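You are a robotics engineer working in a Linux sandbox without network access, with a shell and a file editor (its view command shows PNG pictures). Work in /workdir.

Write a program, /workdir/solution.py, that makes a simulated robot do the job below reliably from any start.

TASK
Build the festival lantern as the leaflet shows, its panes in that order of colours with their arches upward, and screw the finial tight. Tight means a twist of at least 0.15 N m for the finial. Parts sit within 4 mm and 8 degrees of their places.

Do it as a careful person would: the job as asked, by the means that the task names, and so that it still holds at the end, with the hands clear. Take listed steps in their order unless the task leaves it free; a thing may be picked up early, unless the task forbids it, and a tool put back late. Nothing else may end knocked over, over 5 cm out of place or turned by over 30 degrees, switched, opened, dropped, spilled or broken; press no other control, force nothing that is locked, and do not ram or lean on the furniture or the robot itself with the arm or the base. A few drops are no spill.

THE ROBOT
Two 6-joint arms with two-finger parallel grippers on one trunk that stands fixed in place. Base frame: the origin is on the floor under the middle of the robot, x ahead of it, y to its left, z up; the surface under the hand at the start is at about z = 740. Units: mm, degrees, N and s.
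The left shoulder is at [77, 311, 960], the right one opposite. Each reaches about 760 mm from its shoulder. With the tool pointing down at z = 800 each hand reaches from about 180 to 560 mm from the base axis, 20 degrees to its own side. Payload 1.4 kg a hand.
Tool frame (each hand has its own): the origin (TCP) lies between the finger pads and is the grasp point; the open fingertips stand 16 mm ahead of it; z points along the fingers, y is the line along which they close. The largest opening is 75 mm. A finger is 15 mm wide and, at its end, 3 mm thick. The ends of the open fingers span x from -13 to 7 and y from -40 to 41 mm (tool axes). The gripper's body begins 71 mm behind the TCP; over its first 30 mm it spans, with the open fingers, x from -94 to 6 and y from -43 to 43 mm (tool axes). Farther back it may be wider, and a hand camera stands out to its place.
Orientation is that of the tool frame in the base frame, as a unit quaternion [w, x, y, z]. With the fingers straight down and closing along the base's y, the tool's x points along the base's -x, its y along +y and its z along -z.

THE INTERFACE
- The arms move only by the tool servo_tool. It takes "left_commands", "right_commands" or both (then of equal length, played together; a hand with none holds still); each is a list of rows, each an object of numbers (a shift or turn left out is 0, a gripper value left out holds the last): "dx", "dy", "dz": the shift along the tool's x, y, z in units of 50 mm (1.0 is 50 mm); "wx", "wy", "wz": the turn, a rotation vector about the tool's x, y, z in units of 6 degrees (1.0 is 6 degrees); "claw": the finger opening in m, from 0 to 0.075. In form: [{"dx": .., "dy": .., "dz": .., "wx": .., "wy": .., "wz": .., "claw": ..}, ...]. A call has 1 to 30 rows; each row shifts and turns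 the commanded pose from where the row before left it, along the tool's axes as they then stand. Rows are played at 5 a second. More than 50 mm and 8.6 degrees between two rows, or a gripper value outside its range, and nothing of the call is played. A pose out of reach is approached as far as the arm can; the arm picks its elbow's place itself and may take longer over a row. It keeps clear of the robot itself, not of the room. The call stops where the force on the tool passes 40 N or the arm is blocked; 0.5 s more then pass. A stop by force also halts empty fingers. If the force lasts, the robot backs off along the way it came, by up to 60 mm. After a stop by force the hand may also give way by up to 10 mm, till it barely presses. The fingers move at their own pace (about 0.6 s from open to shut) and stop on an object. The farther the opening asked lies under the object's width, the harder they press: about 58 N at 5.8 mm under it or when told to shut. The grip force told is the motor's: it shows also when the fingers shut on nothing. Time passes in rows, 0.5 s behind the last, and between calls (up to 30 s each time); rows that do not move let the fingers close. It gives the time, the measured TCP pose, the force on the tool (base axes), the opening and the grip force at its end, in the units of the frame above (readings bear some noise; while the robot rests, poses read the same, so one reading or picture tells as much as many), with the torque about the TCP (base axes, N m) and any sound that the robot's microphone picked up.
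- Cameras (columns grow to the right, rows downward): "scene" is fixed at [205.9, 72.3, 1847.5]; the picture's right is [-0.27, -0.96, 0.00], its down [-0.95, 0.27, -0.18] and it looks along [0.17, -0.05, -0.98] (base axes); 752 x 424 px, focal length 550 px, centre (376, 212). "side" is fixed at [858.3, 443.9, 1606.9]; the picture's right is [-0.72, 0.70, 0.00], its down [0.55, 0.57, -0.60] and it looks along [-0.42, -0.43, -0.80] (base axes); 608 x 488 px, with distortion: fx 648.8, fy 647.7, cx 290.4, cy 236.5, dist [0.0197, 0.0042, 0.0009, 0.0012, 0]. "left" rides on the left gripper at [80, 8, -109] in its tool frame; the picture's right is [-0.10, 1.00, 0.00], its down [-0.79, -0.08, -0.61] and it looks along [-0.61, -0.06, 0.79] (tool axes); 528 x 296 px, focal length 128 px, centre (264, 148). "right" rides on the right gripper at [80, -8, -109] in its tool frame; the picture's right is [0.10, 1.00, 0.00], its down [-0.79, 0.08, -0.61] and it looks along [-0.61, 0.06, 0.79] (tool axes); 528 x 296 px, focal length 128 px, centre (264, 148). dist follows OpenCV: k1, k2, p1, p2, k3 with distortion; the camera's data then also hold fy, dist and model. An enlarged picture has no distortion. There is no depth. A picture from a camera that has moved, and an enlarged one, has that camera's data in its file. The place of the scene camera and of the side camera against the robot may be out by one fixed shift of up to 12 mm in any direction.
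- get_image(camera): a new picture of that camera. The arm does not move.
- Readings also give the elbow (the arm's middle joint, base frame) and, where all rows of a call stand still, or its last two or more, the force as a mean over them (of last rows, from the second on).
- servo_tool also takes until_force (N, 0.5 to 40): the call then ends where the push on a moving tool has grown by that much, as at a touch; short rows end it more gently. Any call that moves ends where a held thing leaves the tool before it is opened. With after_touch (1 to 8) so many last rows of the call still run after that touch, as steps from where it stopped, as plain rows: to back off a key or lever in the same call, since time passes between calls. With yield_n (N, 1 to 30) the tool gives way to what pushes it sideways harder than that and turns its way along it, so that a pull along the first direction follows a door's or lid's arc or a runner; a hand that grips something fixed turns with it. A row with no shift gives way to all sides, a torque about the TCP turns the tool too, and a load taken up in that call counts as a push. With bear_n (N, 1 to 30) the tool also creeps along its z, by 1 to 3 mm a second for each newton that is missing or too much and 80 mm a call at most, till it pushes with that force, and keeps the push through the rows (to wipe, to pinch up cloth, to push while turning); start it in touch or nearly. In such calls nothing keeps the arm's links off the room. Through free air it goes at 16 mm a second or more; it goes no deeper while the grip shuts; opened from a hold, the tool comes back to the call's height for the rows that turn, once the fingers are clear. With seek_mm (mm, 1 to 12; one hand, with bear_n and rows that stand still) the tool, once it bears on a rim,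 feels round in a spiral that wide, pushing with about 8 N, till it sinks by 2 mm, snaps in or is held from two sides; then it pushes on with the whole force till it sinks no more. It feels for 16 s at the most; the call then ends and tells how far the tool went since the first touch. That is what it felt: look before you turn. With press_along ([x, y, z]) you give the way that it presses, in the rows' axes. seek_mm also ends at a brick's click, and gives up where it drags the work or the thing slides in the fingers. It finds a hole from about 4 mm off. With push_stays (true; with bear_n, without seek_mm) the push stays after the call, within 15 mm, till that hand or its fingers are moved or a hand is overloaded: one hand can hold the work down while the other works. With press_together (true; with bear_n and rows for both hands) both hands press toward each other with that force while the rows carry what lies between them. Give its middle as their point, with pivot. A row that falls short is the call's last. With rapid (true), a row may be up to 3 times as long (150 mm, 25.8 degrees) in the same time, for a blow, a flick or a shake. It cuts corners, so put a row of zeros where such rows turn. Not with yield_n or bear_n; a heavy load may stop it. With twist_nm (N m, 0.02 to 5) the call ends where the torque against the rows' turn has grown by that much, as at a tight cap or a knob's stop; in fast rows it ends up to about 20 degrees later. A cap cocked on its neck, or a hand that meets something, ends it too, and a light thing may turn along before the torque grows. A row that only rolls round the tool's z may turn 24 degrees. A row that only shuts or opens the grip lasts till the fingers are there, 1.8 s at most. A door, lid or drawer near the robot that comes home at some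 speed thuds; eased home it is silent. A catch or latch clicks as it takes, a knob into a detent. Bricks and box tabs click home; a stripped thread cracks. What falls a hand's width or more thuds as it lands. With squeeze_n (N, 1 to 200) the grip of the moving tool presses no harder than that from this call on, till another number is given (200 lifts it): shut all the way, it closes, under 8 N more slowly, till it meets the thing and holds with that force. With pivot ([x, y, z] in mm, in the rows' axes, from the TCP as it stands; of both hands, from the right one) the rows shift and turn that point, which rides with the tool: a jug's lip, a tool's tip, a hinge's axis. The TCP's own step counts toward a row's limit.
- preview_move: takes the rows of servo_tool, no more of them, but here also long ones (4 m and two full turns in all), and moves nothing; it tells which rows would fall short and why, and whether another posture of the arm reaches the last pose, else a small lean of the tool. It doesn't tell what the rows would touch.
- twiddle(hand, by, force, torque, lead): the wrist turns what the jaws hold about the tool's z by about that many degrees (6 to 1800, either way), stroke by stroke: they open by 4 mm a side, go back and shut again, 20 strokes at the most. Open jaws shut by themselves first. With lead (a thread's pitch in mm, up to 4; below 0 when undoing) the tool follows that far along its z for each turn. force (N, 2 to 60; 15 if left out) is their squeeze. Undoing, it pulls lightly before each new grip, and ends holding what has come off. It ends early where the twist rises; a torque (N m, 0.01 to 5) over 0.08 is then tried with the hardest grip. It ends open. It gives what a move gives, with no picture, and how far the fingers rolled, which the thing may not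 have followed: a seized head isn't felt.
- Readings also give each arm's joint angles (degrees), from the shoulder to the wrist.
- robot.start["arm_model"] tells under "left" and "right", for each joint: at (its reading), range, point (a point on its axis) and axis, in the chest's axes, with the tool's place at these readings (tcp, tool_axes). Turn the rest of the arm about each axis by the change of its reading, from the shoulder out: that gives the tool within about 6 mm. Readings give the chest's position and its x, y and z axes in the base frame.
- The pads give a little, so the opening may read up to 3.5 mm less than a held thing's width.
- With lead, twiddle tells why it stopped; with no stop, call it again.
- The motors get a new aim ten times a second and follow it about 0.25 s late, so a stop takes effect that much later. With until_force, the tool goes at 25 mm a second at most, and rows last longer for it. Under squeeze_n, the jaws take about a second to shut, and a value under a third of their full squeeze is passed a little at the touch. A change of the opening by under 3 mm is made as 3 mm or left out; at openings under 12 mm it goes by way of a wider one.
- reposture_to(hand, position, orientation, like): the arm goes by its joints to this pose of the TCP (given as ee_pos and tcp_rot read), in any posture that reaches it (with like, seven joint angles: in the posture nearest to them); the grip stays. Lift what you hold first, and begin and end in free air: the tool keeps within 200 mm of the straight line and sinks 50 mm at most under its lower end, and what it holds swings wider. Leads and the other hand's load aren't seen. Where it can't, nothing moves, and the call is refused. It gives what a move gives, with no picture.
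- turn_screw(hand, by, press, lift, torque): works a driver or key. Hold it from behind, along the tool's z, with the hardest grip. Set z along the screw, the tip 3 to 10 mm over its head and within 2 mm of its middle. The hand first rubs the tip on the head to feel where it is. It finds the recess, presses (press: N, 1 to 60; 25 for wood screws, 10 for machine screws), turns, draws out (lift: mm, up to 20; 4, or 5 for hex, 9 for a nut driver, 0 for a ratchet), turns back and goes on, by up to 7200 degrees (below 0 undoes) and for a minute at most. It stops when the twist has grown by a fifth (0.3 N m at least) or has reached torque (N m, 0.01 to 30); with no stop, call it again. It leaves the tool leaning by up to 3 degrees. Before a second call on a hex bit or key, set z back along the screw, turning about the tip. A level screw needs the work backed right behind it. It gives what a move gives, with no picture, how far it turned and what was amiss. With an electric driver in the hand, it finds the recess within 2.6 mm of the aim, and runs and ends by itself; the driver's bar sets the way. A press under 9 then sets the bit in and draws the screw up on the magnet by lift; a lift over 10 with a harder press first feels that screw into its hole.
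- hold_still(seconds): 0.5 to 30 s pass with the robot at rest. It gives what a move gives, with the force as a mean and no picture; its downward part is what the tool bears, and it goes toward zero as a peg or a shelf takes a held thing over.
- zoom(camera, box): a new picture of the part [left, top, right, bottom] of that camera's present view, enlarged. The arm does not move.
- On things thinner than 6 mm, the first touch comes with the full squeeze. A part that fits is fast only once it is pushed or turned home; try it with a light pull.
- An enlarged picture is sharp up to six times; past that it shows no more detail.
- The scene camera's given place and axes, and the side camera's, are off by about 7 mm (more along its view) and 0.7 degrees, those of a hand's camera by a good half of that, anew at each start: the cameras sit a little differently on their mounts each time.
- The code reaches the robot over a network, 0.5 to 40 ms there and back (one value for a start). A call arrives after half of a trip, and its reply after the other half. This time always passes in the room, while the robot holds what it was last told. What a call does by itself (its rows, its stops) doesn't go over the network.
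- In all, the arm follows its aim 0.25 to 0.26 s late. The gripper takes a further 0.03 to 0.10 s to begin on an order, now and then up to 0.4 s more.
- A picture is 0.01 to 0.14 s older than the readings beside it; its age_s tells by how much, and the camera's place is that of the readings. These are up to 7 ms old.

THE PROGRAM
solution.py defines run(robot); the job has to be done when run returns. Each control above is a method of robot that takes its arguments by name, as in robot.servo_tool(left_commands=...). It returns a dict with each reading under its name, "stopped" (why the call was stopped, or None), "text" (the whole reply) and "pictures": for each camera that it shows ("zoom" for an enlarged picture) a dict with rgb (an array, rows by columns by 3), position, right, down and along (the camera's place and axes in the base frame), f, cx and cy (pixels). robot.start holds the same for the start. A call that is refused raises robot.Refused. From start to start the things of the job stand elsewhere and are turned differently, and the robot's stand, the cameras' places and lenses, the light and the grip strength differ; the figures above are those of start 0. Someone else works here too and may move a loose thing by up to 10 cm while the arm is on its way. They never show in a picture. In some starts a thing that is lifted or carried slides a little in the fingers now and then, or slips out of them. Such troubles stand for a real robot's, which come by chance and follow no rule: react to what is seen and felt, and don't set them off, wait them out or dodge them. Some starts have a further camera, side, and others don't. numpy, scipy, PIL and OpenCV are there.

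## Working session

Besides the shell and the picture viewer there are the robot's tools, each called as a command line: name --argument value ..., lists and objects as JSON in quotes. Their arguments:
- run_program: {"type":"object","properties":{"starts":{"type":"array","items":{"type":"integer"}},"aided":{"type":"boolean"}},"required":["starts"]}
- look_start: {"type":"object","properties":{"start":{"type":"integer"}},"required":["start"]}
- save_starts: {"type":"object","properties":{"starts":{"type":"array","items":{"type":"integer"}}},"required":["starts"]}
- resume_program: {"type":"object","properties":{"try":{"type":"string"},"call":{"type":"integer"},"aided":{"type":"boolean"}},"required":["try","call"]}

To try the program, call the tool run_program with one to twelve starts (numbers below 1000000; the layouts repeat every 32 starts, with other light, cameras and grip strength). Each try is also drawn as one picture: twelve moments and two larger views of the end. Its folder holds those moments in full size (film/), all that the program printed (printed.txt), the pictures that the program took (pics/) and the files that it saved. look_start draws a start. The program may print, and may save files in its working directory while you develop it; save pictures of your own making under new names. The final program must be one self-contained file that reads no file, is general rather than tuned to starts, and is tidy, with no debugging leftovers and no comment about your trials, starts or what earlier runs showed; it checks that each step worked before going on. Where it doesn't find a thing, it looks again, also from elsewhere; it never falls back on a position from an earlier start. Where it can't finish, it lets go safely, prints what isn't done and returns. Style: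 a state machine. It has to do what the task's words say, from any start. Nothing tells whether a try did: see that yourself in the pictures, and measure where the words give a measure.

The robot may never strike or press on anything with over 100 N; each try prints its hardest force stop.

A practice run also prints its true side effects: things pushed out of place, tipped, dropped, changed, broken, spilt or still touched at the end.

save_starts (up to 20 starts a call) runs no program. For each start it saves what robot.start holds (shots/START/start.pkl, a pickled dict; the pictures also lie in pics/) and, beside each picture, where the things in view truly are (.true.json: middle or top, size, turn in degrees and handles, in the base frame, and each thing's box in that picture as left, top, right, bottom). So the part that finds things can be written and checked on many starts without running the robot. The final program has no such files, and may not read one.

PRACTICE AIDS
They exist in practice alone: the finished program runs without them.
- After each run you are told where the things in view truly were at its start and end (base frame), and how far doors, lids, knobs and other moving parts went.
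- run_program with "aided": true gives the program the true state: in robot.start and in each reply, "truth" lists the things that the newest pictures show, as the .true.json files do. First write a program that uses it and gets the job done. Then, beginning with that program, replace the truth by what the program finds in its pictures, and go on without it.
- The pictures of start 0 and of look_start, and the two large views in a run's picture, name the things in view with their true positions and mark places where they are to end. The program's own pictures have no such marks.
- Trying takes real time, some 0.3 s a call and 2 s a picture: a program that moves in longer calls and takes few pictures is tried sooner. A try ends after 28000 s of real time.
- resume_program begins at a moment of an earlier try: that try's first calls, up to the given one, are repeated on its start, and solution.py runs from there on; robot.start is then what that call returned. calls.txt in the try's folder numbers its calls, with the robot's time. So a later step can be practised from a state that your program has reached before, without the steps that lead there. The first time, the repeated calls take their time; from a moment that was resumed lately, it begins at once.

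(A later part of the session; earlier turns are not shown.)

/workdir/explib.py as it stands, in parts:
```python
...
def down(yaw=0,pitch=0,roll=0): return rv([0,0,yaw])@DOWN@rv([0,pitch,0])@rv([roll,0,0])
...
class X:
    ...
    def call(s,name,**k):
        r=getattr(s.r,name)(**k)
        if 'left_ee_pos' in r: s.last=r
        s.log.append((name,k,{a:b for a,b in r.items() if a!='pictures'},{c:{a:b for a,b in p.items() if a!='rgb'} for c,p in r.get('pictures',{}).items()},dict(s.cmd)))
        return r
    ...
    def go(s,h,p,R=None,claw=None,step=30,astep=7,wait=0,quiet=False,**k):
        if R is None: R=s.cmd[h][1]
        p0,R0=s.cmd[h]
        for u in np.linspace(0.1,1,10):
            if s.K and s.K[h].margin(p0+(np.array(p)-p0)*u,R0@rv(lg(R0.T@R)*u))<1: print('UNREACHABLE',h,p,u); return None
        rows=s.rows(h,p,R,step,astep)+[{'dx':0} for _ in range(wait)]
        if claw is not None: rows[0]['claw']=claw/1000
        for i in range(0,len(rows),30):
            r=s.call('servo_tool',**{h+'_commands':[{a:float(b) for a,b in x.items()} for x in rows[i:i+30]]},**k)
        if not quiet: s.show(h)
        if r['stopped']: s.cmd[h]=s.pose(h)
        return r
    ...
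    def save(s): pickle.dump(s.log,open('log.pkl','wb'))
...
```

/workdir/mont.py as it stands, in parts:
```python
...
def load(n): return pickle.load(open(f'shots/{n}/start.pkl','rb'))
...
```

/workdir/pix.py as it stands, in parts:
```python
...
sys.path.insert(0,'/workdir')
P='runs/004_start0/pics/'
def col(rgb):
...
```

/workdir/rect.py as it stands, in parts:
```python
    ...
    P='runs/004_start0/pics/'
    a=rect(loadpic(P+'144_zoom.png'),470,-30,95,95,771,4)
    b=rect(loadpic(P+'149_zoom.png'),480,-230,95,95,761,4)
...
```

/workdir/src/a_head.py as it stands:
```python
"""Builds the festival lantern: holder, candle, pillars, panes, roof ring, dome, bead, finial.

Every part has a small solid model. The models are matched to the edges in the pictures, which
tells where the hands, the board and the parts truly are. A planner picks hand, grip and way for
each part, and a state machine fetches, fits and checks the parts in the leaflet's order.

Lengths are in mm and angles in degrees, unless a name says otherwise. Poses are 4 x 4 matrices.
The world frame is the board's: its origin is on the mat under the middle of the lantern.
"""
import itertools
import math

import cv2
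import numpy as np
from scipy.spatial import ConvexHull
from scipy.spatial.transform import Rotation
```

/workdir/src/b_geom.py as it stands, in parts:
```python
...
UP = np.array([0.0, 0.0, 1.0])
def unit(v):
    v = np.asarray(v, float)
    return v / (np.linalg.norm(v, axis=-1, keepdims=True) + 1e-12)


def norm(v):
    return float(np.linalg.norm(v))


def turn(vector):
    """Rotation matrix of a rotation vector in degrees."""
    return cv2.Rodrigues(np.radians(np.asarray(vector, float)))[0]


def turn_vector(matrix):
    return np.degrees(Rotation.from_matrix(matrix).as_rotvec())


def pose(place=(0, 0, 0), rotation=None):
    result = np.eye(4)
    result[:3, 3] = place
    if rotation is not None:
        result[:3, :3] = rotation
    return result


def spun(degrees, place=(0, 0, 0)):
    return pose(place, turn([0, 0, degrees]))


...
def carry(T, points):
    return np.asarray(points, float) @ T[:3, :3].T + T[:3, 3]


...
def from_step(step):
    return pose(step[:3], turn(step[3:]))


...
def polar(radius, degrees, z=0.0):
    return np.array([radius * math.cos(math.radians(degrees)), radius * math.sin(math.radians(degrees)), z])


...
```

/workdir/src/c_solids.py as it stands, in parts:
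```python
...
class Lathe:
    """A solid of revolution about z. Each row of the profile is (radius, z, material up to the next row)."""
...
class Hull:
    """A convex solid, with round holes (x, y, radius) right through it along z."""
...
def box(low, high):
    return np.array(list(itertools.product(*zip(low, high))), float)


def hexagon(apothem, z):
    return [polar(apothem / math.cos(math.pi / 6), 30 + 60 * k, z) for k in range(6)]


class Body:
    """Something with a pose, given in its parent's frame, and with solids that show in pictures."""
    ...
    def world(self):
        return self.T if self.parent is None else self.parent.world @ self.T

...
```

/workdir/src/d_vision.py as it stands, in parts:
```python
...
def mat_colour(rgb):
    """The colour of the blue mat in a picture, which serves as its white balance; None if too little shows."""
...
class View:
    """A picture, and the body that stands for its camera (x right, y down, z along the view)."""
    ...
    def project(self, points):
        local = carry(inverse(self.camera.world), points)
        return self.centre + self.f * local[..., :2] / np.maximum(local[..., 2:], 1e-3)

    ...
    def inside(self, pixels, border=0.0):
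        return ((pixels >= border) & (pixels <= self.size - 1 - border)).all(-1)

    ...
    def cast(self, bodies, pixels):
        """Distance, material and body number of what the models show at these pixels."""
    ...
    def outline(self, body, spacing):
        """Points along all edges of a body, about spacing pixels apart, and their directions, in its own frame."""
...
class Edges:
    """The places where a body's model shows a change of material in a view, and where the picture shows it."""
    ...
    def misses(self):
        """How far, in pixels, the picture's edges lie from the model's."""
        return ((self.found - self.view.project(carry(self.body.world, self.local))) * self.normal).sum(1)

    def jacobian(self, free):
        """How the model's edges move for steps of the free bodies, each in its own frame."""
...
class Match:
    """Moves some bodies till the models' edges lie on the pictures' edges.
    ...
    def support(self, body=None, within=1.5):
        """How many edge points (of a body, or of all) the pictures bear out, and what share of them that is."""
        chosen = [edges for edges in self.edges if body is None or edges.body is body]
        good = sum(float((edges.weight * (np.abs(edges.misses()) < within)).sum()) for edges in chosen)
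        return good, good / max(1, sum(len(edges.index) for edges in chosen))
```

```bash
cd /workdir && cat > src/b2_colours.py <<'EOF'

COLOUR_TABLE = {
    'other': ((0.2, -0.2, 0.0), (0.5, 0.5, 1.0)),
    'mat': ((0.01, -0.01, -0.1), (0.04, 0.05, 0.4)),
    'table': ((0.26, -0.36, 0.2), (0.05, 0.07, 0.4)),
    'board': ((0.27, -0.38, -0.5), (0.08, 0.12, 0.4)),
    'wood': ((0.5, -0.38, -0.3), (0.12, 0.1, 0.45)),
    'wood side': ((0.5, -0.3, -0.9), (0.15, 0.14, 0.45)),
    'bore': ((0.5, -0.3, -1.7), (0.25, 0.25, 0.45)),
    'brass': ((0.32, -0.85, 0.3), (0.1, 0.2, 0.4)),
    'brass side': ((0.5, -0.95, -0.6), (0.25, 0.35, 0.55)),
    'gilt': ((0.36, -0.85, -0.1), (0.1, 0.2, 0.5)),
    'stand': ((0.32, -0.4, -0.4), (0.08, 0.1, 0.45)),
    'finger': ((0.17, -0.15, -0.9), (0.06, 0.06, 0.45)),
    'wax': ((0.21, -0.36, 0.3), (0.05, 0.06, 0.45)),
    'bead': ((0.17, -0.23, 0.45), (0.04, 0.04, 0.35)),
    'red': ((1.25, -0.15, -0.8), (0.25, 0.1, 0.4)),
    'pink': ((0.75, 0.08, -0.4), (0.16, 0.1, 0.45)),
    'blue': ((-0.3, 0.6, -0.6), (0.25, 0.25, 0.5)),
    'green': ((-0.7, -0.65, -0.2), (0.3, 0.15, 0.45)),
}
MATERIAL = {name: number for number, name in enumerate(COLOUR_TABLE)}
COLOUR_MEAN = np.array([row[0] for row in COLOUR_TABLE.values()])
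COLOUR_WHITEN = np.array([np.diag(1 / np.array(row[1])) for row in COLOUR_TABLE.values()])
COLOUR_PEAK = np.log(np.linalg.det(COLOUR_WHITEN)) + 2.0
DISTINCT = ~np.eye(len(MATERIAL), dtype=bool)
for alike in (('other', 'table'), ('wood', 'wood side'), ('wood', 'brass side'), ('wood side', 'brass side'), ('wood side', 'bore'),
              ('brass side', 'bore'), ('brass', 'gilt'), ('gilt', 'brass side'), ('stand', 'wood side'), ('table', 'board'),
              ('table', 'stand'), ('stand', 'wood'), ('table', 'wax')):
    DISTINCT[MATERIAL[alike[0]], MATERIAL[alike[1]]] = DISTINCT[MATERIAL[alike[1]], MATERIAL[alike[0]]] = False
EOF
cat > dev.py <<'EOF'
import os, pickle, json, glob, sys, time
_src=''.join(open('/workdir/src/'+f).read() for f in ['a_head.py','b_geom.py','b2_colours.py','c_solids.py','d_vision.py'])
exec(compile(_src,'core','exec'))
np.set_printoptions(precision=2, suppress=True, linewidth=200)
def loadpic(f):
    c=json.load(open(f[:-4]+'.json')); c['rgb']=cv2.imread(f)[:,:,::-1].copy(); return c
def cam_pose(c):
    u,_,v=np.linalg.svd(np.array([c['right'],c['down'],c['along']],float).T); return pose(c['position'],u@v)
def overlay(view,scene,scale=2,match=None,spacing=3):
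    im=cv2.resize(view.rgb[:,:,::-1],None,fx=scale,fy=scale,interpolation=cv2.INTER_CUBIC)
    eye=view.camera.world[:3,3]
    for b in scene:
        if not b.solids: continue
        loc,d=view.outline(b,spacing); P=carry(b.world,loc); px=view.project(P); i=np.flatnonzero(view.inside(px))
        if not len(i): continue
        al=unit(view.project(P[i]+.01*d[i]@b.world[:3,:3].T)-px[i]); n=al[:,::-1]*[1,-1]
        dep,_,_=view.cast(scene,np.r_[px[i]-.004*n,px[i]+.004*n]); ok=np.abs(dep.reshape(2,-1).min(0)-np.linalg.norm(P[i]-eye,axis=1))<1.2
        for p in px[i][ok]:
            q=np.round((p+.5)*scale-.5).astype(int); im[q[1]:q[1]+1,q[0]:q[0]+1]=(0,255,0)
    if match:
        for e in match.edges:
            if e.view is view:
                for p,w,m in zip(e.found,e.weight,e.misses()):
                    if w>.3 and abs(m)>1.5: cv2.circle(im,tuple(np.round((p+.5)*scale-.5).astype(int)),1,(0,0,255),-1)
    return im
def sheet(ims,nc,out):
    H=max(i.shape[0] for i in ims); W=max(i.shape[1] for i in ims)
    ims=[cv2.copyMakeBorder(i,0,H-i.shape[0],0,W-i.shape[1],0) for i in ims]
    while len(ims)%nc: ims.append(ims[0]*0)
    cv2.imwrite(out,np.vstack([np.hstack(ims[i:i+nc]) for i in range(0,len(ims),nc)]))
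EOF
cat > kitfit.py <<'EOF'
from dev import *
G=dict(x0=-200,x1=120,y0=-410,y1=410,ba=76.5,bh=12,bt=14,bb=74.5,R=66,so=8.5,si=4.9,sc=6,sh=25,rl=22.7,ri=2.5,ro=5.6,rc=3.5,rh=25,co=26.6,ci=23.8,ch=17,
  px=-100,py=145,py2=200,qy=272,qy2=352,str=9,sth=9,pr=7.5,p0=10,p1=92,pn=4,pc=99,b0=12,b1=15,b2=85,b3=88,ql=25,qo=5.5,qh=9,
  ra=71,rr=45.5,rho=4.5)
try: G.update(json.load(open('/workdir/G.json')))
except Exception: pass
def kit(G):
    g=type('g',(),G); K={}
    K['table']=[Hull(box((-230,-900,-40),(600,500,-9)),'table')]
    K['board']=[Hull(box((g.x0,g.y0,-9),(g.x1,g.y1,0)),'board',[(UP,'mat')])]
    S=[Hull(hexagon(g.ba,0)+hexagon(g.ba,g.bh)+hexagon(g.bb,g.bt),'wood side',[(UP,'wood')])]
    S.append(Lathe([(g.co,g.bt,'brass side'),(g.co,g.ch,'brass'),(g.ci,g.ch,'brass side'),(g.ci,g.bt,'')]))
    for k in range(6):
        S.append(Lathe([(g.so,g.bt,'brass side'),(g.so,g.sh,'brass'),(g.sc,g.sh,'brass'),(g.si,g.sh-(g.sc-g.si),'brass side'),(g.si,g.bt,'')],polar(g.R,30+60*k)))
        for s in (1,-1):
            a=g.R*math.cos(math.pi/6)
            pts=[(a+s*x,y,z) for x,z in ((g.ri,g.bt),(g.ro,g.bt),(g.ro,g.rh),(g.rc,g.rh),(g.ri,g.rh-(g.rc-g.ri))) for y in (-g.rl,g.rl)]
            S.append(Hull(carry(spun(60*k),pts),'brass side',[(UP,'brass'),(turn([0,0,60*k])@[-s,0,1],'brass')]))
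    K['base']=S; S=[]
    for i in range(3):
        for j,(y,q) in enumerate(((g.py,g.qy),(g.py2,g.qy2))):
            x=g.px+75*i
            S.append(Lathe([(g.str,0,'stand'),(g.str,g.sth,'stand'),(5,g.sth,'stand'),(5,0,'')],(x,y,0)))
            for s in (1,-1): S.append(Hull(box((x+s*2.5,q-g.ql,0),(x+s*g.qo,q+g.ql,g.qh)),'stand'))
            K[f'pillar{i}{j}']=[Lathe([(0,0,'gilt'),(4.5,0,'gilt'),(4.5,g.p0,'wood side'),(g.pr,g.p0,'wood side'),(g.pr,g.p1,'wood'),(g.pn,g.p1,'gilt'),(g.pn,g.pc,'gilt'),(0.8,106,'gilt'),(0,106,'')],(x,y,0))]
            c=[['pink','blue'],['blue','green'],['green','pink']][i][j]
            K[f'pane{i}{j}']=[Hull(box((x-2,q-23.5,0),(x+2,q+23.5,86)),c,[((1,0,0),'gilt'),((-1,0,0),'gilt')])]
    K['stands']=S
    K['ring']=[Hull(carry(pose((15,-200,0)),hexagon(g.ra,0)+hexagon(g.ra,12)),'wood side',[(UP,'wood')],[(15,-200,g.rr)]+[(*(polar(g.R,30+60*k)[:2]+[15,-200]),g.rho) for k in range(6)])]
    return K
W=pose((-465,30,-749))
def groups(run,skip=()):
    out=[]; P=f'/workdir/runs/{run}/pics/'
    for f in sorted(glob.glob(P+'*.png')):
        c=loadpic(f); n=os.path.basename(f)[:-4]
        if n in skip or 'dist' in c: continue
        for o in out:
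            if np.abs(np.array(o['pics'][0]['position'])-c['position']).max()<.5 and np.abs(np.array(o['pics'][0]['along'])-c['along']).max()<.003: o['pics'].append(c); o['n'].append(n); break
        else: out.append(dict(pics=[c],n=[n]))
    return out
if __name__=='__main__':
    K=kit(G); scene=[Body(n,s) for n,s in K.items()]
    ims=[]; res=[]
    for o in groups('004_start0',['000_scene','003_zoom','007_zoom','008_zoom','009_zoom','013_zoom','014_zoom','015_zoom','017_zoom','018_zoom']):
        C0=W@cam_pose(o['pics'][0]); cam=Body('cam',T=C0.copy()); bal=mat_colour(o['pics'][0]['rgb'])
        vs=[View(p,cam,bal) for p in o['pics']]; t=time.time()
        m=Match(vs[:1],scene,{cam:[10,10,10,4,4,4]},[24,16,10,6])
        m=Match(vs,scene,{cam:[10,10,10,4,4,4]},[12,6,4])
        print(o['n'],(cam.T[:3,3]-C0[:3,3]),turn_vector(cam.T[:3,:3]@C0[:3,:3].T),np.round(m.support(),2),np.sqrt(np.diag(m.covariance)),round(time.time()-t,1))
        res.append((o['n'],cam.T))
        if o['n'][0][:3] in ('025','106'): ims+=[overlay(v,scene,1.5,m) for v in vs]
    pickle.dump(res,open('cams.pkl','wb')); sheet(ims,2,'v/a.png')
EOF
python3 kitfit.py
```

```text
['000_left'] [-6.2  -0.94 -8.65] [ 0.01 -0.11 -1.11] [140.53   0.74] [1.28 3.16 2.35 0.43 0.19 0.13] 0.3
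['000_right'] [1.68 4.21 5.37] [-0.62  0.07 -1.03] [188.51   0.75] [1.63 2.26 0.71 0.31 0.16 0.08] 0.3
['022_right', '023_zoom'] [-2.93  0.55  3.65] [-0.91  0.26 -0.98] [879.87   0.73] [0.31 0.35 0.13 0.07 0.06 0.05] 0.5
['025_right', '026_zoom'] [-5.83 -2.69 -0.58] [-0.25 -0.51 -0.99] [834.39   0.65] [0.17 0.21 0.11 0.06 0.04 0.04] 0.5
['028_right', '029_zoom'] [-6.31 -4.51 -2.12] [-0.13 -0.01 -0.74] [886.15   0.75] [0.17 0.2  0.1  0.07 0.03 0.06] 0.5
['032_right', '033_zoom'] [-2.9  -0.17 -0.72] [-0.89 -0.08 -0.8 ] [1027.75    0.82] [0.12 0.18 0.09 0.06 0.03 0.04] 0.4
['035_right', '036_zoom'] [-4.51 -3.18  2.66] [-0.75  1.35 -0.76] [581.83   0.6 ] [0.42 0.45 0.17 0.11 0.07 0.09] 0.4
['038_right', '039_zoom'] [-5.89 -5.33 -1.34] [ 0.01  0.42 -0.56] [658.28   0.64] [0.15 0.18 0.1  0.08 0.04 0.07] 0.5
['044_right', '045_zoom'] [-1.39  3.24  7.11] [ 0.35  0.4  -0.92] [185.02   0.69] [1.33 1.08 0.59 0.23 0.14 0.08] 0.4
['050_right', '051_zoom'] [-5.23  1.25  4.67] [ 0.97  0.87 -0.87] [195.61   0.82] [0.71 1.04 0.33 0.19 0.11 0.12] 0.4
['055_right', '056_zoom'] [-0.35  4.49  4.73] [ 1.16 -0.41 -0.46] [145.18   0.96] [0.96 1.63 0.72 0.47 0.26 0.18] 0.2
['059_right', '060_zoom'] [-6.38  3.73  4.53] [ 1.49  0.41 -1.07] [163.     0.97] [0.45 0.59 1.01 0.22 0.14 0.08] 0.2
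['065_right', '066_zoom'] [-0.59  4.81  6.69] [ 1.   -0.08 -1.08] [225.53   0.78] [0.7  0.84 0.65 0.13 0.14 0.11] 0.2
['070_right', '071_zoom'] [-5.57  3.99  3.64] [ 1.67  0.24 -0.9 ] [272.46   0.81] [0.47 0.78 0.51 0.12 0.06 0.08] 0.3
['076_right', '077_zoom'] [-5.3   3.86  3.12] [-0.06 -0.42 -1.14] [627.44   0.79] [0.34 0.55 0.22 0.12 0.06 0.04] 0.4
['082_right', '083_zoom'] [-6.57 -0.68  3.84] [ 0.62  0.89 -0.68] [508.51   0.75] [0.28 0.43 0.22 0.1  0.04 0.05] 0.5
['088_right', '089_zoom'] [-3.62  0.9   6.1 ] [-0.48  0.33 -1.03] [198.21   0.61] [1.26 1.33 0.67 0.2  0.15 0.09] 0.4
['093_right', '094_zoom'] [-5.43 -2.82  2.71] [-0.16  0.83 -0.77] [177.71   0.73] [0.9  2.36 1.   0.3  0.14 0.22] 0.4
['101_left', '102_zoom'] [-2.39  1.14 -4.21] [ 1.31  0.09 -0.99] [569.46   0.78] [0.21 0.18 0.13 0.05 0.04 0.04] 0.5
['106_left', '107_zoom'] [-0.01  0.67 -4.35] [ 1.47 -0.11 -0.48] [663.07   0.82] [0.17 0.15 0.14 0.04 0.04 0.05] 0.4
['112_left', '113_zoom'] [-1.82  1.09 -4.77] [ 1.5  -0.15 -1.03] [852.84   0.79] [0.14 0.17 0.1  0.05 0.03 0.04] 0.4
['118_left', '119_zoom'] [ 0.2   0.97 -4.27] [ 1.52 -0.36 -0.58] [676.32   0.81] [0.14 0.16 0.11 0.04 0.04 0.04] 0.4
['122_left', '123_zoom'] [-5.14  3.22 -8.73] [ 1.09 -1.68 -1.07] [273.07   0.83] [0.32 0.87 0.35 0.19 0.09 0.05] 0.2
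['127_left', '128_zoom'] [-1.93  2.64 -8.39] [ 1.18 -1.59 -0.69] [263.85   0.75] [0.38 0.54 0.34 0.14 0.09 0.09] 0.2
['132_left', '133_zoom'] [-1.32  3.05 -8.98] [ 1.17 -0.75 -1.1 ] [812.19   0.89] [0.27 0.3  0.16 0.08 0.05 0.07] 0.3
['138_left', '139_zoom'] [-0.15  2.93 -8.69] [ 1.12 -1.03 -0.36] [539.85   0.89] [0.31 0.33 0.2  0.08 0.07 0.1 ] 0.3
['143_scene', '144_zoom', '149_zoom'] [-9.28 -8.88 -5.73] [-0.13 -0.65 -0.13] [2356.46    0.9 ] [0.82 1.11 0.33 0.06 0.04 0.01] 0.5
['146_zoom', '147_zoom', '148_zoom'] [-1.77 -2.46  0.51] [ 0.4  -0.52  0.01] [2823.11    0.8 ] [0.28 0.37 0.11 0.02 0.02 0.01] 0.6
```

View /workdir/v/a.png

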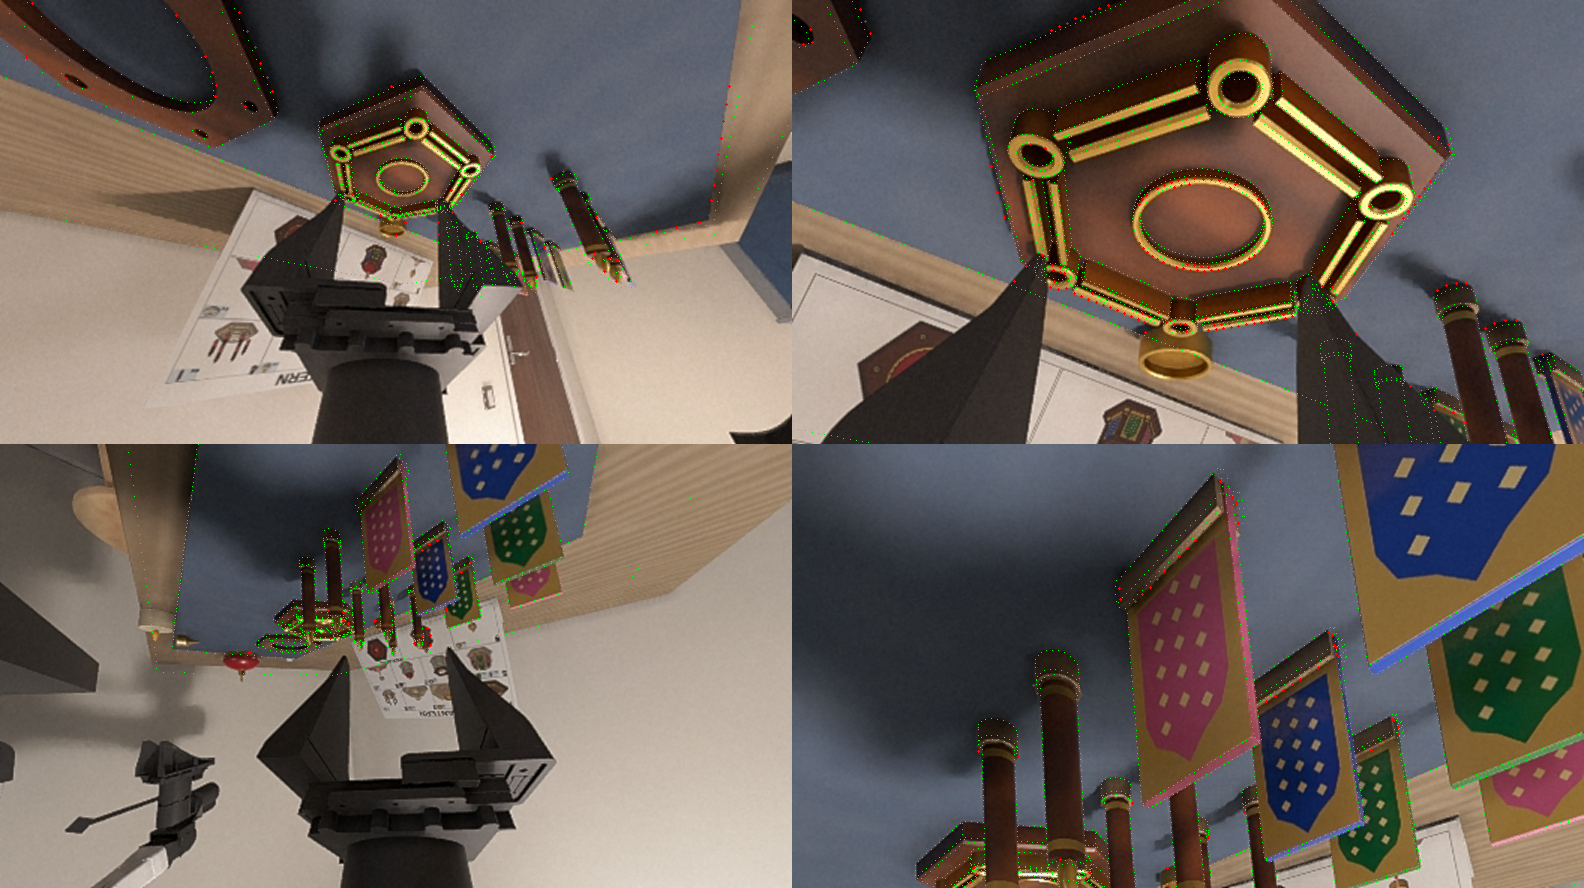

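```bash
cd /workdir && cat > bundle.py <<'EOF'
from kitfit import *
import kitfit
G2=dict(hr=23,hh=16,hc=1,hi=19.7,hf=3,cr=19,chh=32,cc=1.5,fr=4,fz=40,dr=52,d0=5,d1=8,da=48,db=48,dz=8,nr=8,n1=71,nf=10.5,nz=58,sr=3,
 br=13,bhh=12,bc=1.5,bcr=10.5,bi=3.7,bic=5,Fr=13,Fh=15,Fm=5.5,Fmz=22,Ft=35,Fi=3.5,pch=0.8)
for k,v in G2.items(): G.setdefault(k,v)
def loose(G):
    g=type('g',(),G); K={}
    K['holder']=[Lathe([(0,0,'gilt'),(g.hr,0,'gilt'),(g.hr,g.hh-g.hc,'brass'),(g.hr-g.hc,g.hh,'brass'),(g.hi,g.hh,'gilt'),(g.hi,g.hf,'brass'),(0,g.hf,'')])]
    K['candle']=[Lathe([(0,0,'wax'),(g.cr,0,'wax'),(g.cr,g.chh-g.cc,'wax'),(g.cr-g.cc,g.chh,'wax'),(1.5,g.chh,'gilt'),(g.fr,g.fz,'gilt'),(.5,52,'gilt'),(0,52,'')])]
    K['dome']=[Lathe([(0,0,'gilt'),(44,0,'gilt'),(44,g.d0,'gilt'),(g.dr,g.d0,'gilt'),(g.dr,g.d1,'gilt')]+[(g.da*math.cos(a),g.dz+g.db*math.sin(a),'red') for a in np.linspace(0.02,1.25,9)]+[(g.nf,g.dz+g.db*.975,'gilt'),(g.nf,g.nz,'gilt'),(g.nr,g.nz,'brass side'),(g.nr,g.n1,'gilt'),(g.sr,g.n1,'gilt'),(g.sr,88,'gilt'),(1.5,90,'gilt'),(0,90,'')])]
    K['bead']=[Lathe([(g.bi,0,'bead'),(g.bcr,0,'bead'),(g.br,g.bc,'bead'),(g.br,g.bhh-g.bc,'bead'),(g.bcr,g.bhh,'bead'),(g.bic,g.bhh,'bead'),(g.bi,g.bhh-1.2,'finger'),(g.bi,0,'')])]
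    K['finial']=[Lathe([(0,12,'bore'),(g.Fi,12,'bore'),(g.Fi,0,'gilt'),(g.Fr,0,'gilt'),(g.Fr,g.Fh,'gilt'),(g.Fm,g.Fmz,'gilt'),(.9,g.Ft,'gilt'),(0,g.Ft,'')])]
    return K
def allkit(G): return {**kit(G),**loose(G)}
try: LP=pickle.load(open('LP.pkl','rb'))
except Exception: LP=dict(holder=pose((114,71,0)),candle=pose((-221,-161,-9)),dome=pose((-52,-404,0)),bead=pose((101,-426,-9)),finial=pose((-198,-261,13),turn([0,90,0])))
def bundle(allkit,G,LP,views,names,iters=3,doubt=None,sig=1.5):
  G0=dict(G)
  for it in range(iters):
    K=allkit(G); scene=[Body(n,s,LP.get(n,np.eye(4)).copy()) for n,s in K.items()]
    Ks=[allkit({**G,n:G[n]+1e-4}) for n in names]
    lb=[b for b in scene if b.name in LP]; cams=list({id(v.camera):v.camera for v in views}.values())
    free=lb+cams; N=len(names)+6*len(free); H=np.zeros((N,N)); g=np.zeros(N)
    H[np.arange(len(names)),np.arange(len(names))]=1/sig**2; g[:len(names)]=[(G0[n]-G[n])/sig**2 for n in names]
    for k,b in enumerate(free):
        i=len(names)+6*k; H[i:i+6,i:i+6]+=np.diag(1/np.array((doubt or {}).get(b.name,[3,3,3,2,2,2]),float)**2)
    tot=0; good=0; srch=[10,7,5,4][min(it,3)] if iters>3 else 4
    for v in views:
        for b in scene:
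            if b.name=='table': continue
            e=Edges(v,b,scene,srch,4.)
            if not len(e.index): continue
            r=e.misses(); J=np.zeros((len(r),N)); J[:,len(names):]=e.jacobian(free); p0=v.project(carry(b.world,e.local)); n0=len(v.outline(b,4.)[0])
            for k,Kk in enumerate(Ks):
                if all((s.middle==t.middle).all() and (np.array_equal(s.r,t.r) and np.array_equal(s.z,t.z) if isinstance(s,Lathe) else np.array_equal(s.edges,t.edges) and np.array_equal(s.circles,t.circles)) for s,t in zip(Kk[b.name],b.solids)): continue
                loc=v.outline(Body('',Kk[b.name],b.T),4.)[0]
                if len(loc)==n0: J[:,k]=np.clip(((v.project(carry(b.world,loc[e.index]))-p0)*e.normal).sum(1)/1e-4,-30,30)
            w=e.weight/(1+(r/(srch*.4))**2)**2
            H+=J.T@(J*w[:,None]); g+=J.T@(w*r); tot+=len(r); good+=(e.weight*(abs(r)<1)).sum()
    C=np.linalg.inv(H); d=C@g
    for k,n in enumerate(names): G[n]=round(float(G[n]+d[k]),3)
    for k,b in enumerate(free):
        b.T=b.T@from_step(d[len(names)+6*k:][:6])
        if b.name in LP: LP[b.name]=b.T
    print(it,tot,round(good/tot,3))
  print(' '.join(f'{n}={G[n]:.2f}({C[k,k]**.5:.2f})' for k,n in enumerate(names)))
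  for n in LP: print(n,LP[n][:3,3],LP[n][:3,2])
  return scene
if __name__=='__main__':
    cams=dict((tuple(n),T) for n,T in pickle.load(open('cams.pkl','rb'))); views=[]
    for o in groups('004_start0',['000_scene','003_zoom','007_zoom','008_zoom','009_zoom','013_zoom','014_zoom','015_zoom','017_zoom','018_zoom']):
        cam=Body('cam',T=cams[tuple(o['n'])]); bal=mat_colour(o['pics'][0]['rgb'])
        for p,n in zip(o['pics'],o['n']): v=View(p,cam,bal); v.n=n; views.append(v); cam.key=tuple(o['n'])
    K=allkit(G); scene=[Body(n,s,LP.get(n,np.eye(4)).copy()) for n,s in K.items()]
    if not os.path.exists('LP.pkl'):
      for b in scene:
        if b.name in LP: Match(views,scene,{b:[8,8,1,1,1,1] if b.name!='finial' else [1,8,8,10,1,1]},[24,16,10,6]); LP[b.name]=b.T
    names=[n for n in G if n not in ('b0','b1','b2','b3','pch','py','py2','qy','qy2','hr','hh','cr','dr','ra')]
    scene=bundle(allkit,G,LP,views,names,7)
    json.dump(G,open('G.json','w')); pickle.dump(LP,open('LP.pkl','wb')); pickle.dump([(list(v.camera.key),v.camera.T) for v in views],open('cams.pkl','wb'))
    sheet([overlay(v,scene,1.5,spacing=2)[:444,:792] for v in views if v.n[:3] in ('051','056','066','094','123','029','113','071')],2,'v/a.png')
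EOF
time python3 bundle.py
```

```text
0 26981 0.678
1 29381 0.844
2 30557 0.862
3 30782 0.865
4 30677 0.864
5 30870 0.864
6 30709 0.864
x0=-199.82(0.06) x1=119.60(0.03) y0=-409.44(0.14) y1=409.79(0.06) ba=76.21(0.02) bh=14.13(0.07) bt=15.62(0.63) bb=74.67(0.72) R=66.01(0.01) so=8.46(0.01) si=4.80(0.02) sc=5.42(0.05) sh=27.62(0.04) rl=22.65(0.03) ri=2.24(0.01) ro=5.66(0.01) rc=3.65(0.04) rh=28.12(0.04) co=26.46(0.02) ci=23.82(0.03) ch=20.41(0.04) px=-100.00(0.03) str=9.43(0.02) sth=11.74(0.15) pr=7.33(0.01) p0=10.00(1.50) p1=90.08(0.07) pn=3.89(0.03) pc=100.06(0.16) ql=22.64(0.07) qo=5.30(0.04) qh=10.93(0.07) rr=45.79(0.03) rho=4.47(0.03) hc=-0.01(0.06) hi=19.70(1.50) hf=3.00(1.50) chh=30.65(0.46) cc=0.88(0.39) fr=4.52(0.09) fz=38.44(0.49) d0=7.28(0.35) d1=9.95(0.53) da=47.59(0.07) db=36.76(0.36) dz=15.98(0.30) nr=8.79(0.16) n1=67.88(0.42) nf=11.16(0.14) nz=54.60(0.90) sr=2.80(0.14) br=12.56(0.04) bhh=14.36(0.20) bc=3.04(0.16) bcr=9.09(0.19) bi=3.54(0.07) bic=4.79(0.20) Fr=12.75(0.04) Fh=13.16(0.10) Fm=5.98(0.24) Fmz=18.91(0.45) Ft=32.82(0.23) Fi=3.34(0.06)
holder [114.08  70.47  -1.3 ] [0.   0.03 1.  ]
candle [-220.96 -160.1    -8.1 ] [-0.01 -0.02  1.  ]
dome [ -51.77 -403.79    0.46] [-0.01  0.    1.  ]
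bead [ 101.09 -427.17   -9.47] [ 0.01 -0.    1.  ]
finial [-194.46 -256.9    13.29] [1.   0.03 0.03]
real	0m45.635s
user	1m21.719s
sys	0m0.279s
```

View /workdir/v/a.png

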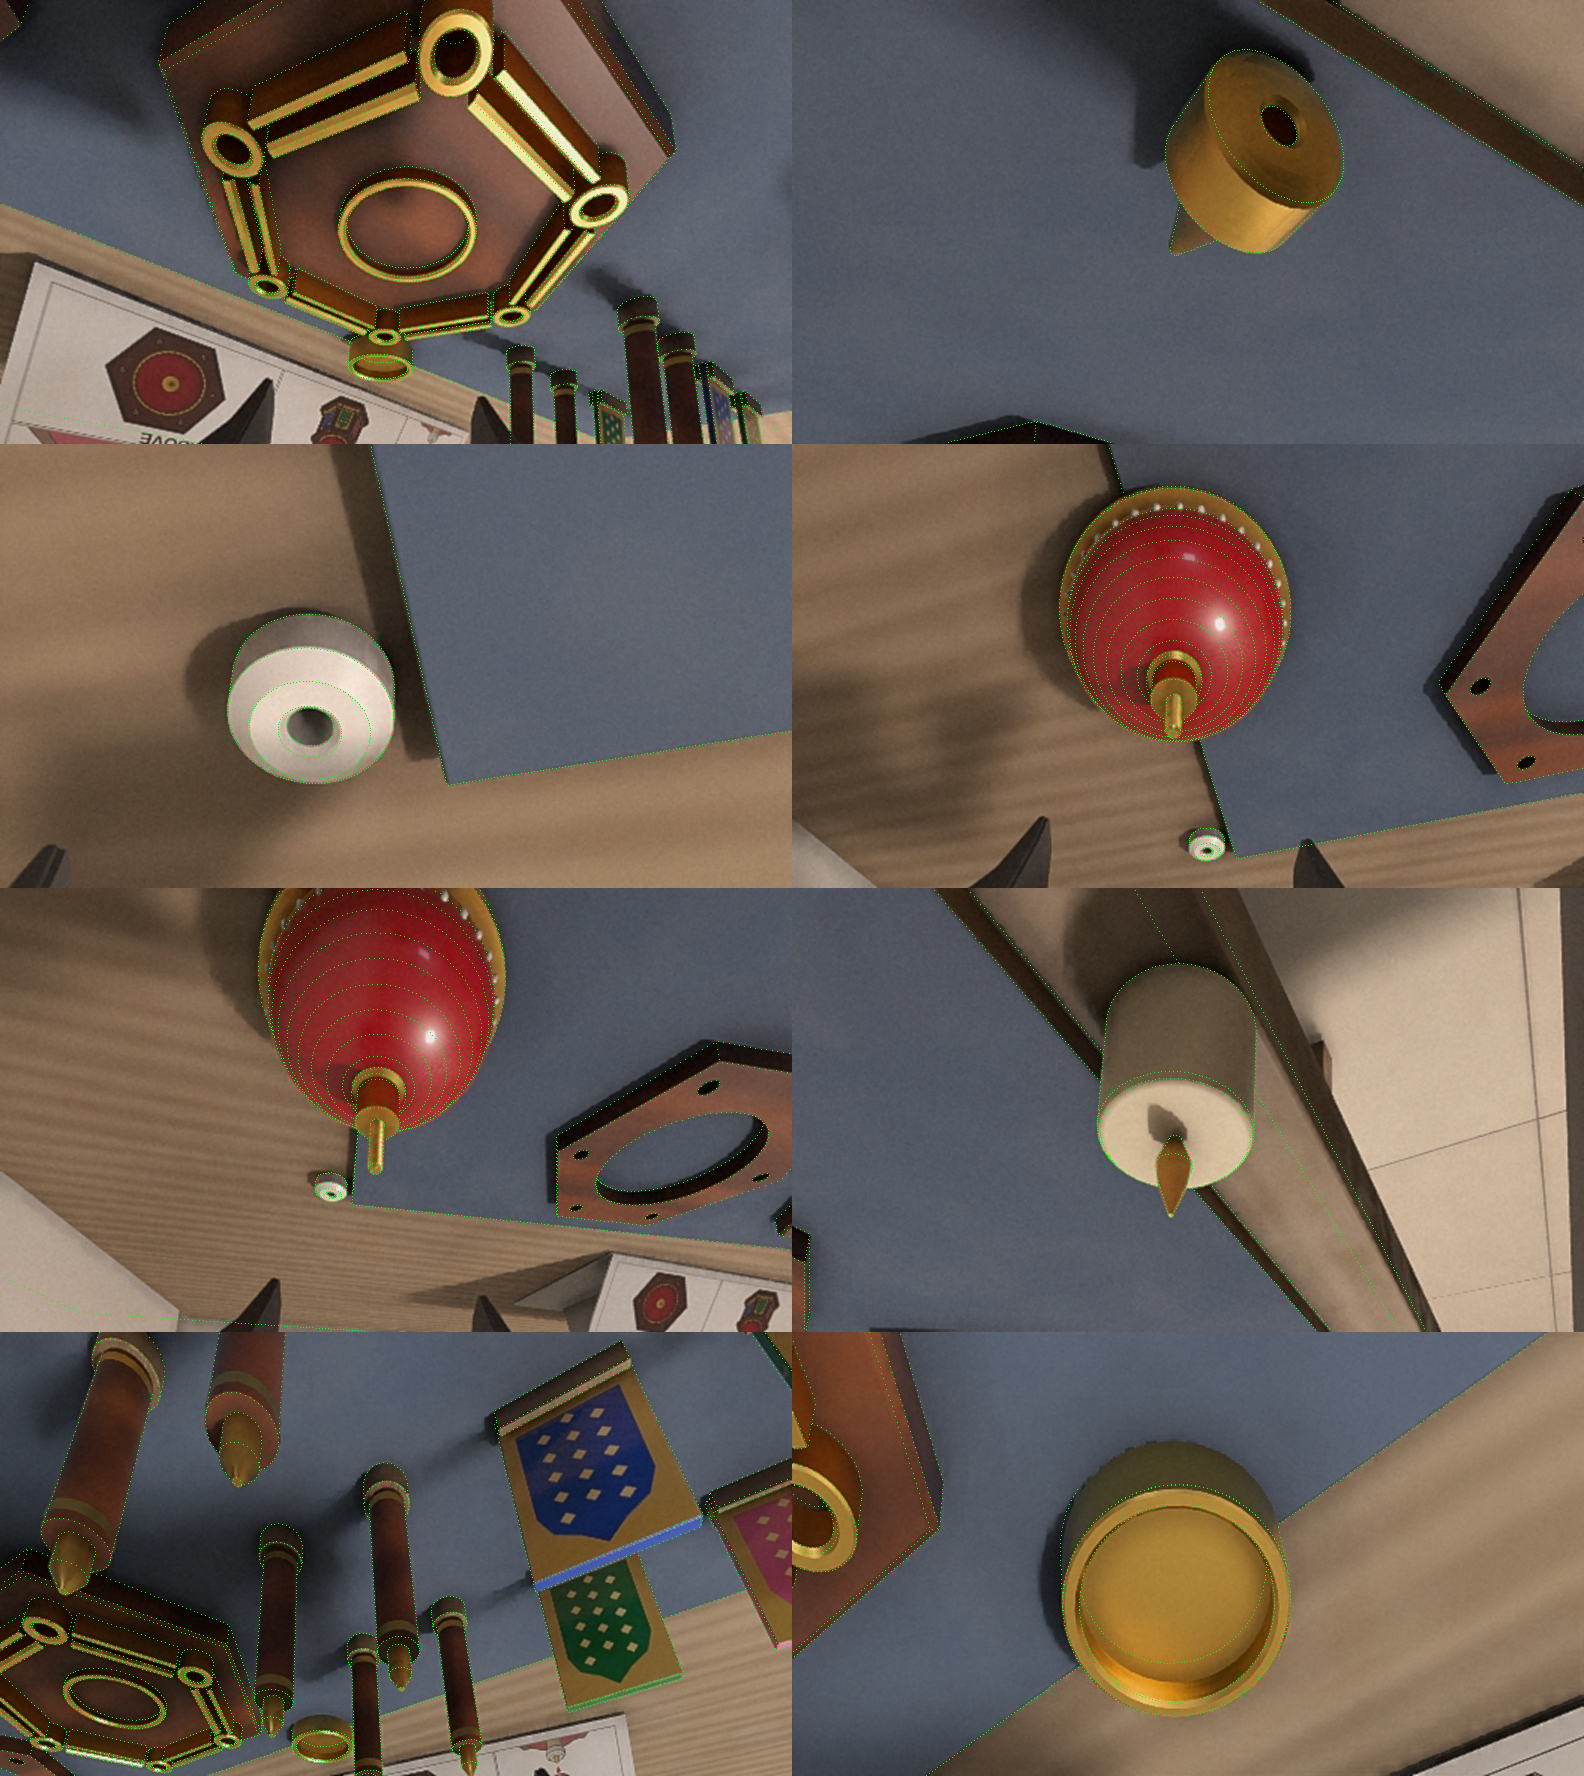

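```bash
cd /workdir
cat > fing.py <<'EOF'
from dev import *
L=pickle.load(open('runs/004_start0/log.pkl','rb'))
def q2R(q): return Rotation.from_quat([q[1],q[2],q[3],q[0]]).as_matrix()
P='runs/004_start0/pics/'
cams=dict((n[0],T) for n,T in pickle.load(open('cams.pkl','rb')))
C=pose((465,-30,749))@cams['143_scene']
def tool(i):
    r=[l for l in L[:i] if l[0]=='servo_tool'][-1][2]; return pose(r['right_ee_pos'],q2R(r['right_tcp_rot']))
zs=[i for i,l in enumerate(L) if l[0]=='zoom']
ims=[]
for f,i,y in (('008',zs[2],-1),('014',zs[5],1),('007',zs[1],0)):
    T=tool(i); v=View(loadpic(P+f+'_zoom.png'),Body('c',T=C),0); s=4 if y else 3
    y=40*np.sign(T[2,1]) if y else 0
    xs=np.arange(-100,30 if y else 110,1/s); zz=np.arange(30,-100 if y else -145,-1/s); X,Z=np.meshgrid(xs,zz)
    px=v.project(carry(T,np.stack([X,X*0+y,Z],-1))).astype('f4')
    im=cv2.remap(v.rgb[:,:,::-1],px[...,0],px[...,1],cv2.INTER_CUBIC); im=cv2.convertScaleAbs(im,alpha=1.5); o=im.copy()
    for g in range(-200,200,10):
        cv2.line(o,(int((g+100)*s),0),(int((g+100)*s),999),(255,255,255)); cv2.line(o,(0,int((30-g)*s)),(999,int((30-g)*s)),(255,255,255))
    im=cv2.addWeighted(im,.8,o,.2,0)
    for g in range(-200,200,20): cv2.putText(im,str(g),(int((g+100)*s),10),0,.35,(0,255,0)); cv2.putText(im,str(g),(0,int((30-g)*s)),0,.35,(0,255,0))
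    ims.append(im); print(y)
sheet(ims,3,'v/a.png')
EOF
python3 fing.py
cat > e3.py <<'EOF'
def run(robot):
    x=X(robot)
    for h,p in (('right',[400,-200,930]),('left',[380,330,950])):
        for pit in (85,):
            x.go(h,[p[0]+100,p[1],1050],down(0,-pit))
            for claw in (75,40,15,0):
                x.go(h,[p[0]+100,p[1],1050],down(0,-pit),claw=claw,wait=4)
                x.call('zoom',camera=h,box=[164,110,364,222])
            x.go(h,[p[0]+100,p[1],1050],down(0,-pit),claw=75,wait=4)
            x.call('get_image',camera=h)
    x.save()
EOF
cat explib.py e3.py > solution.py
```

```text
40.0
-40.0
0
```

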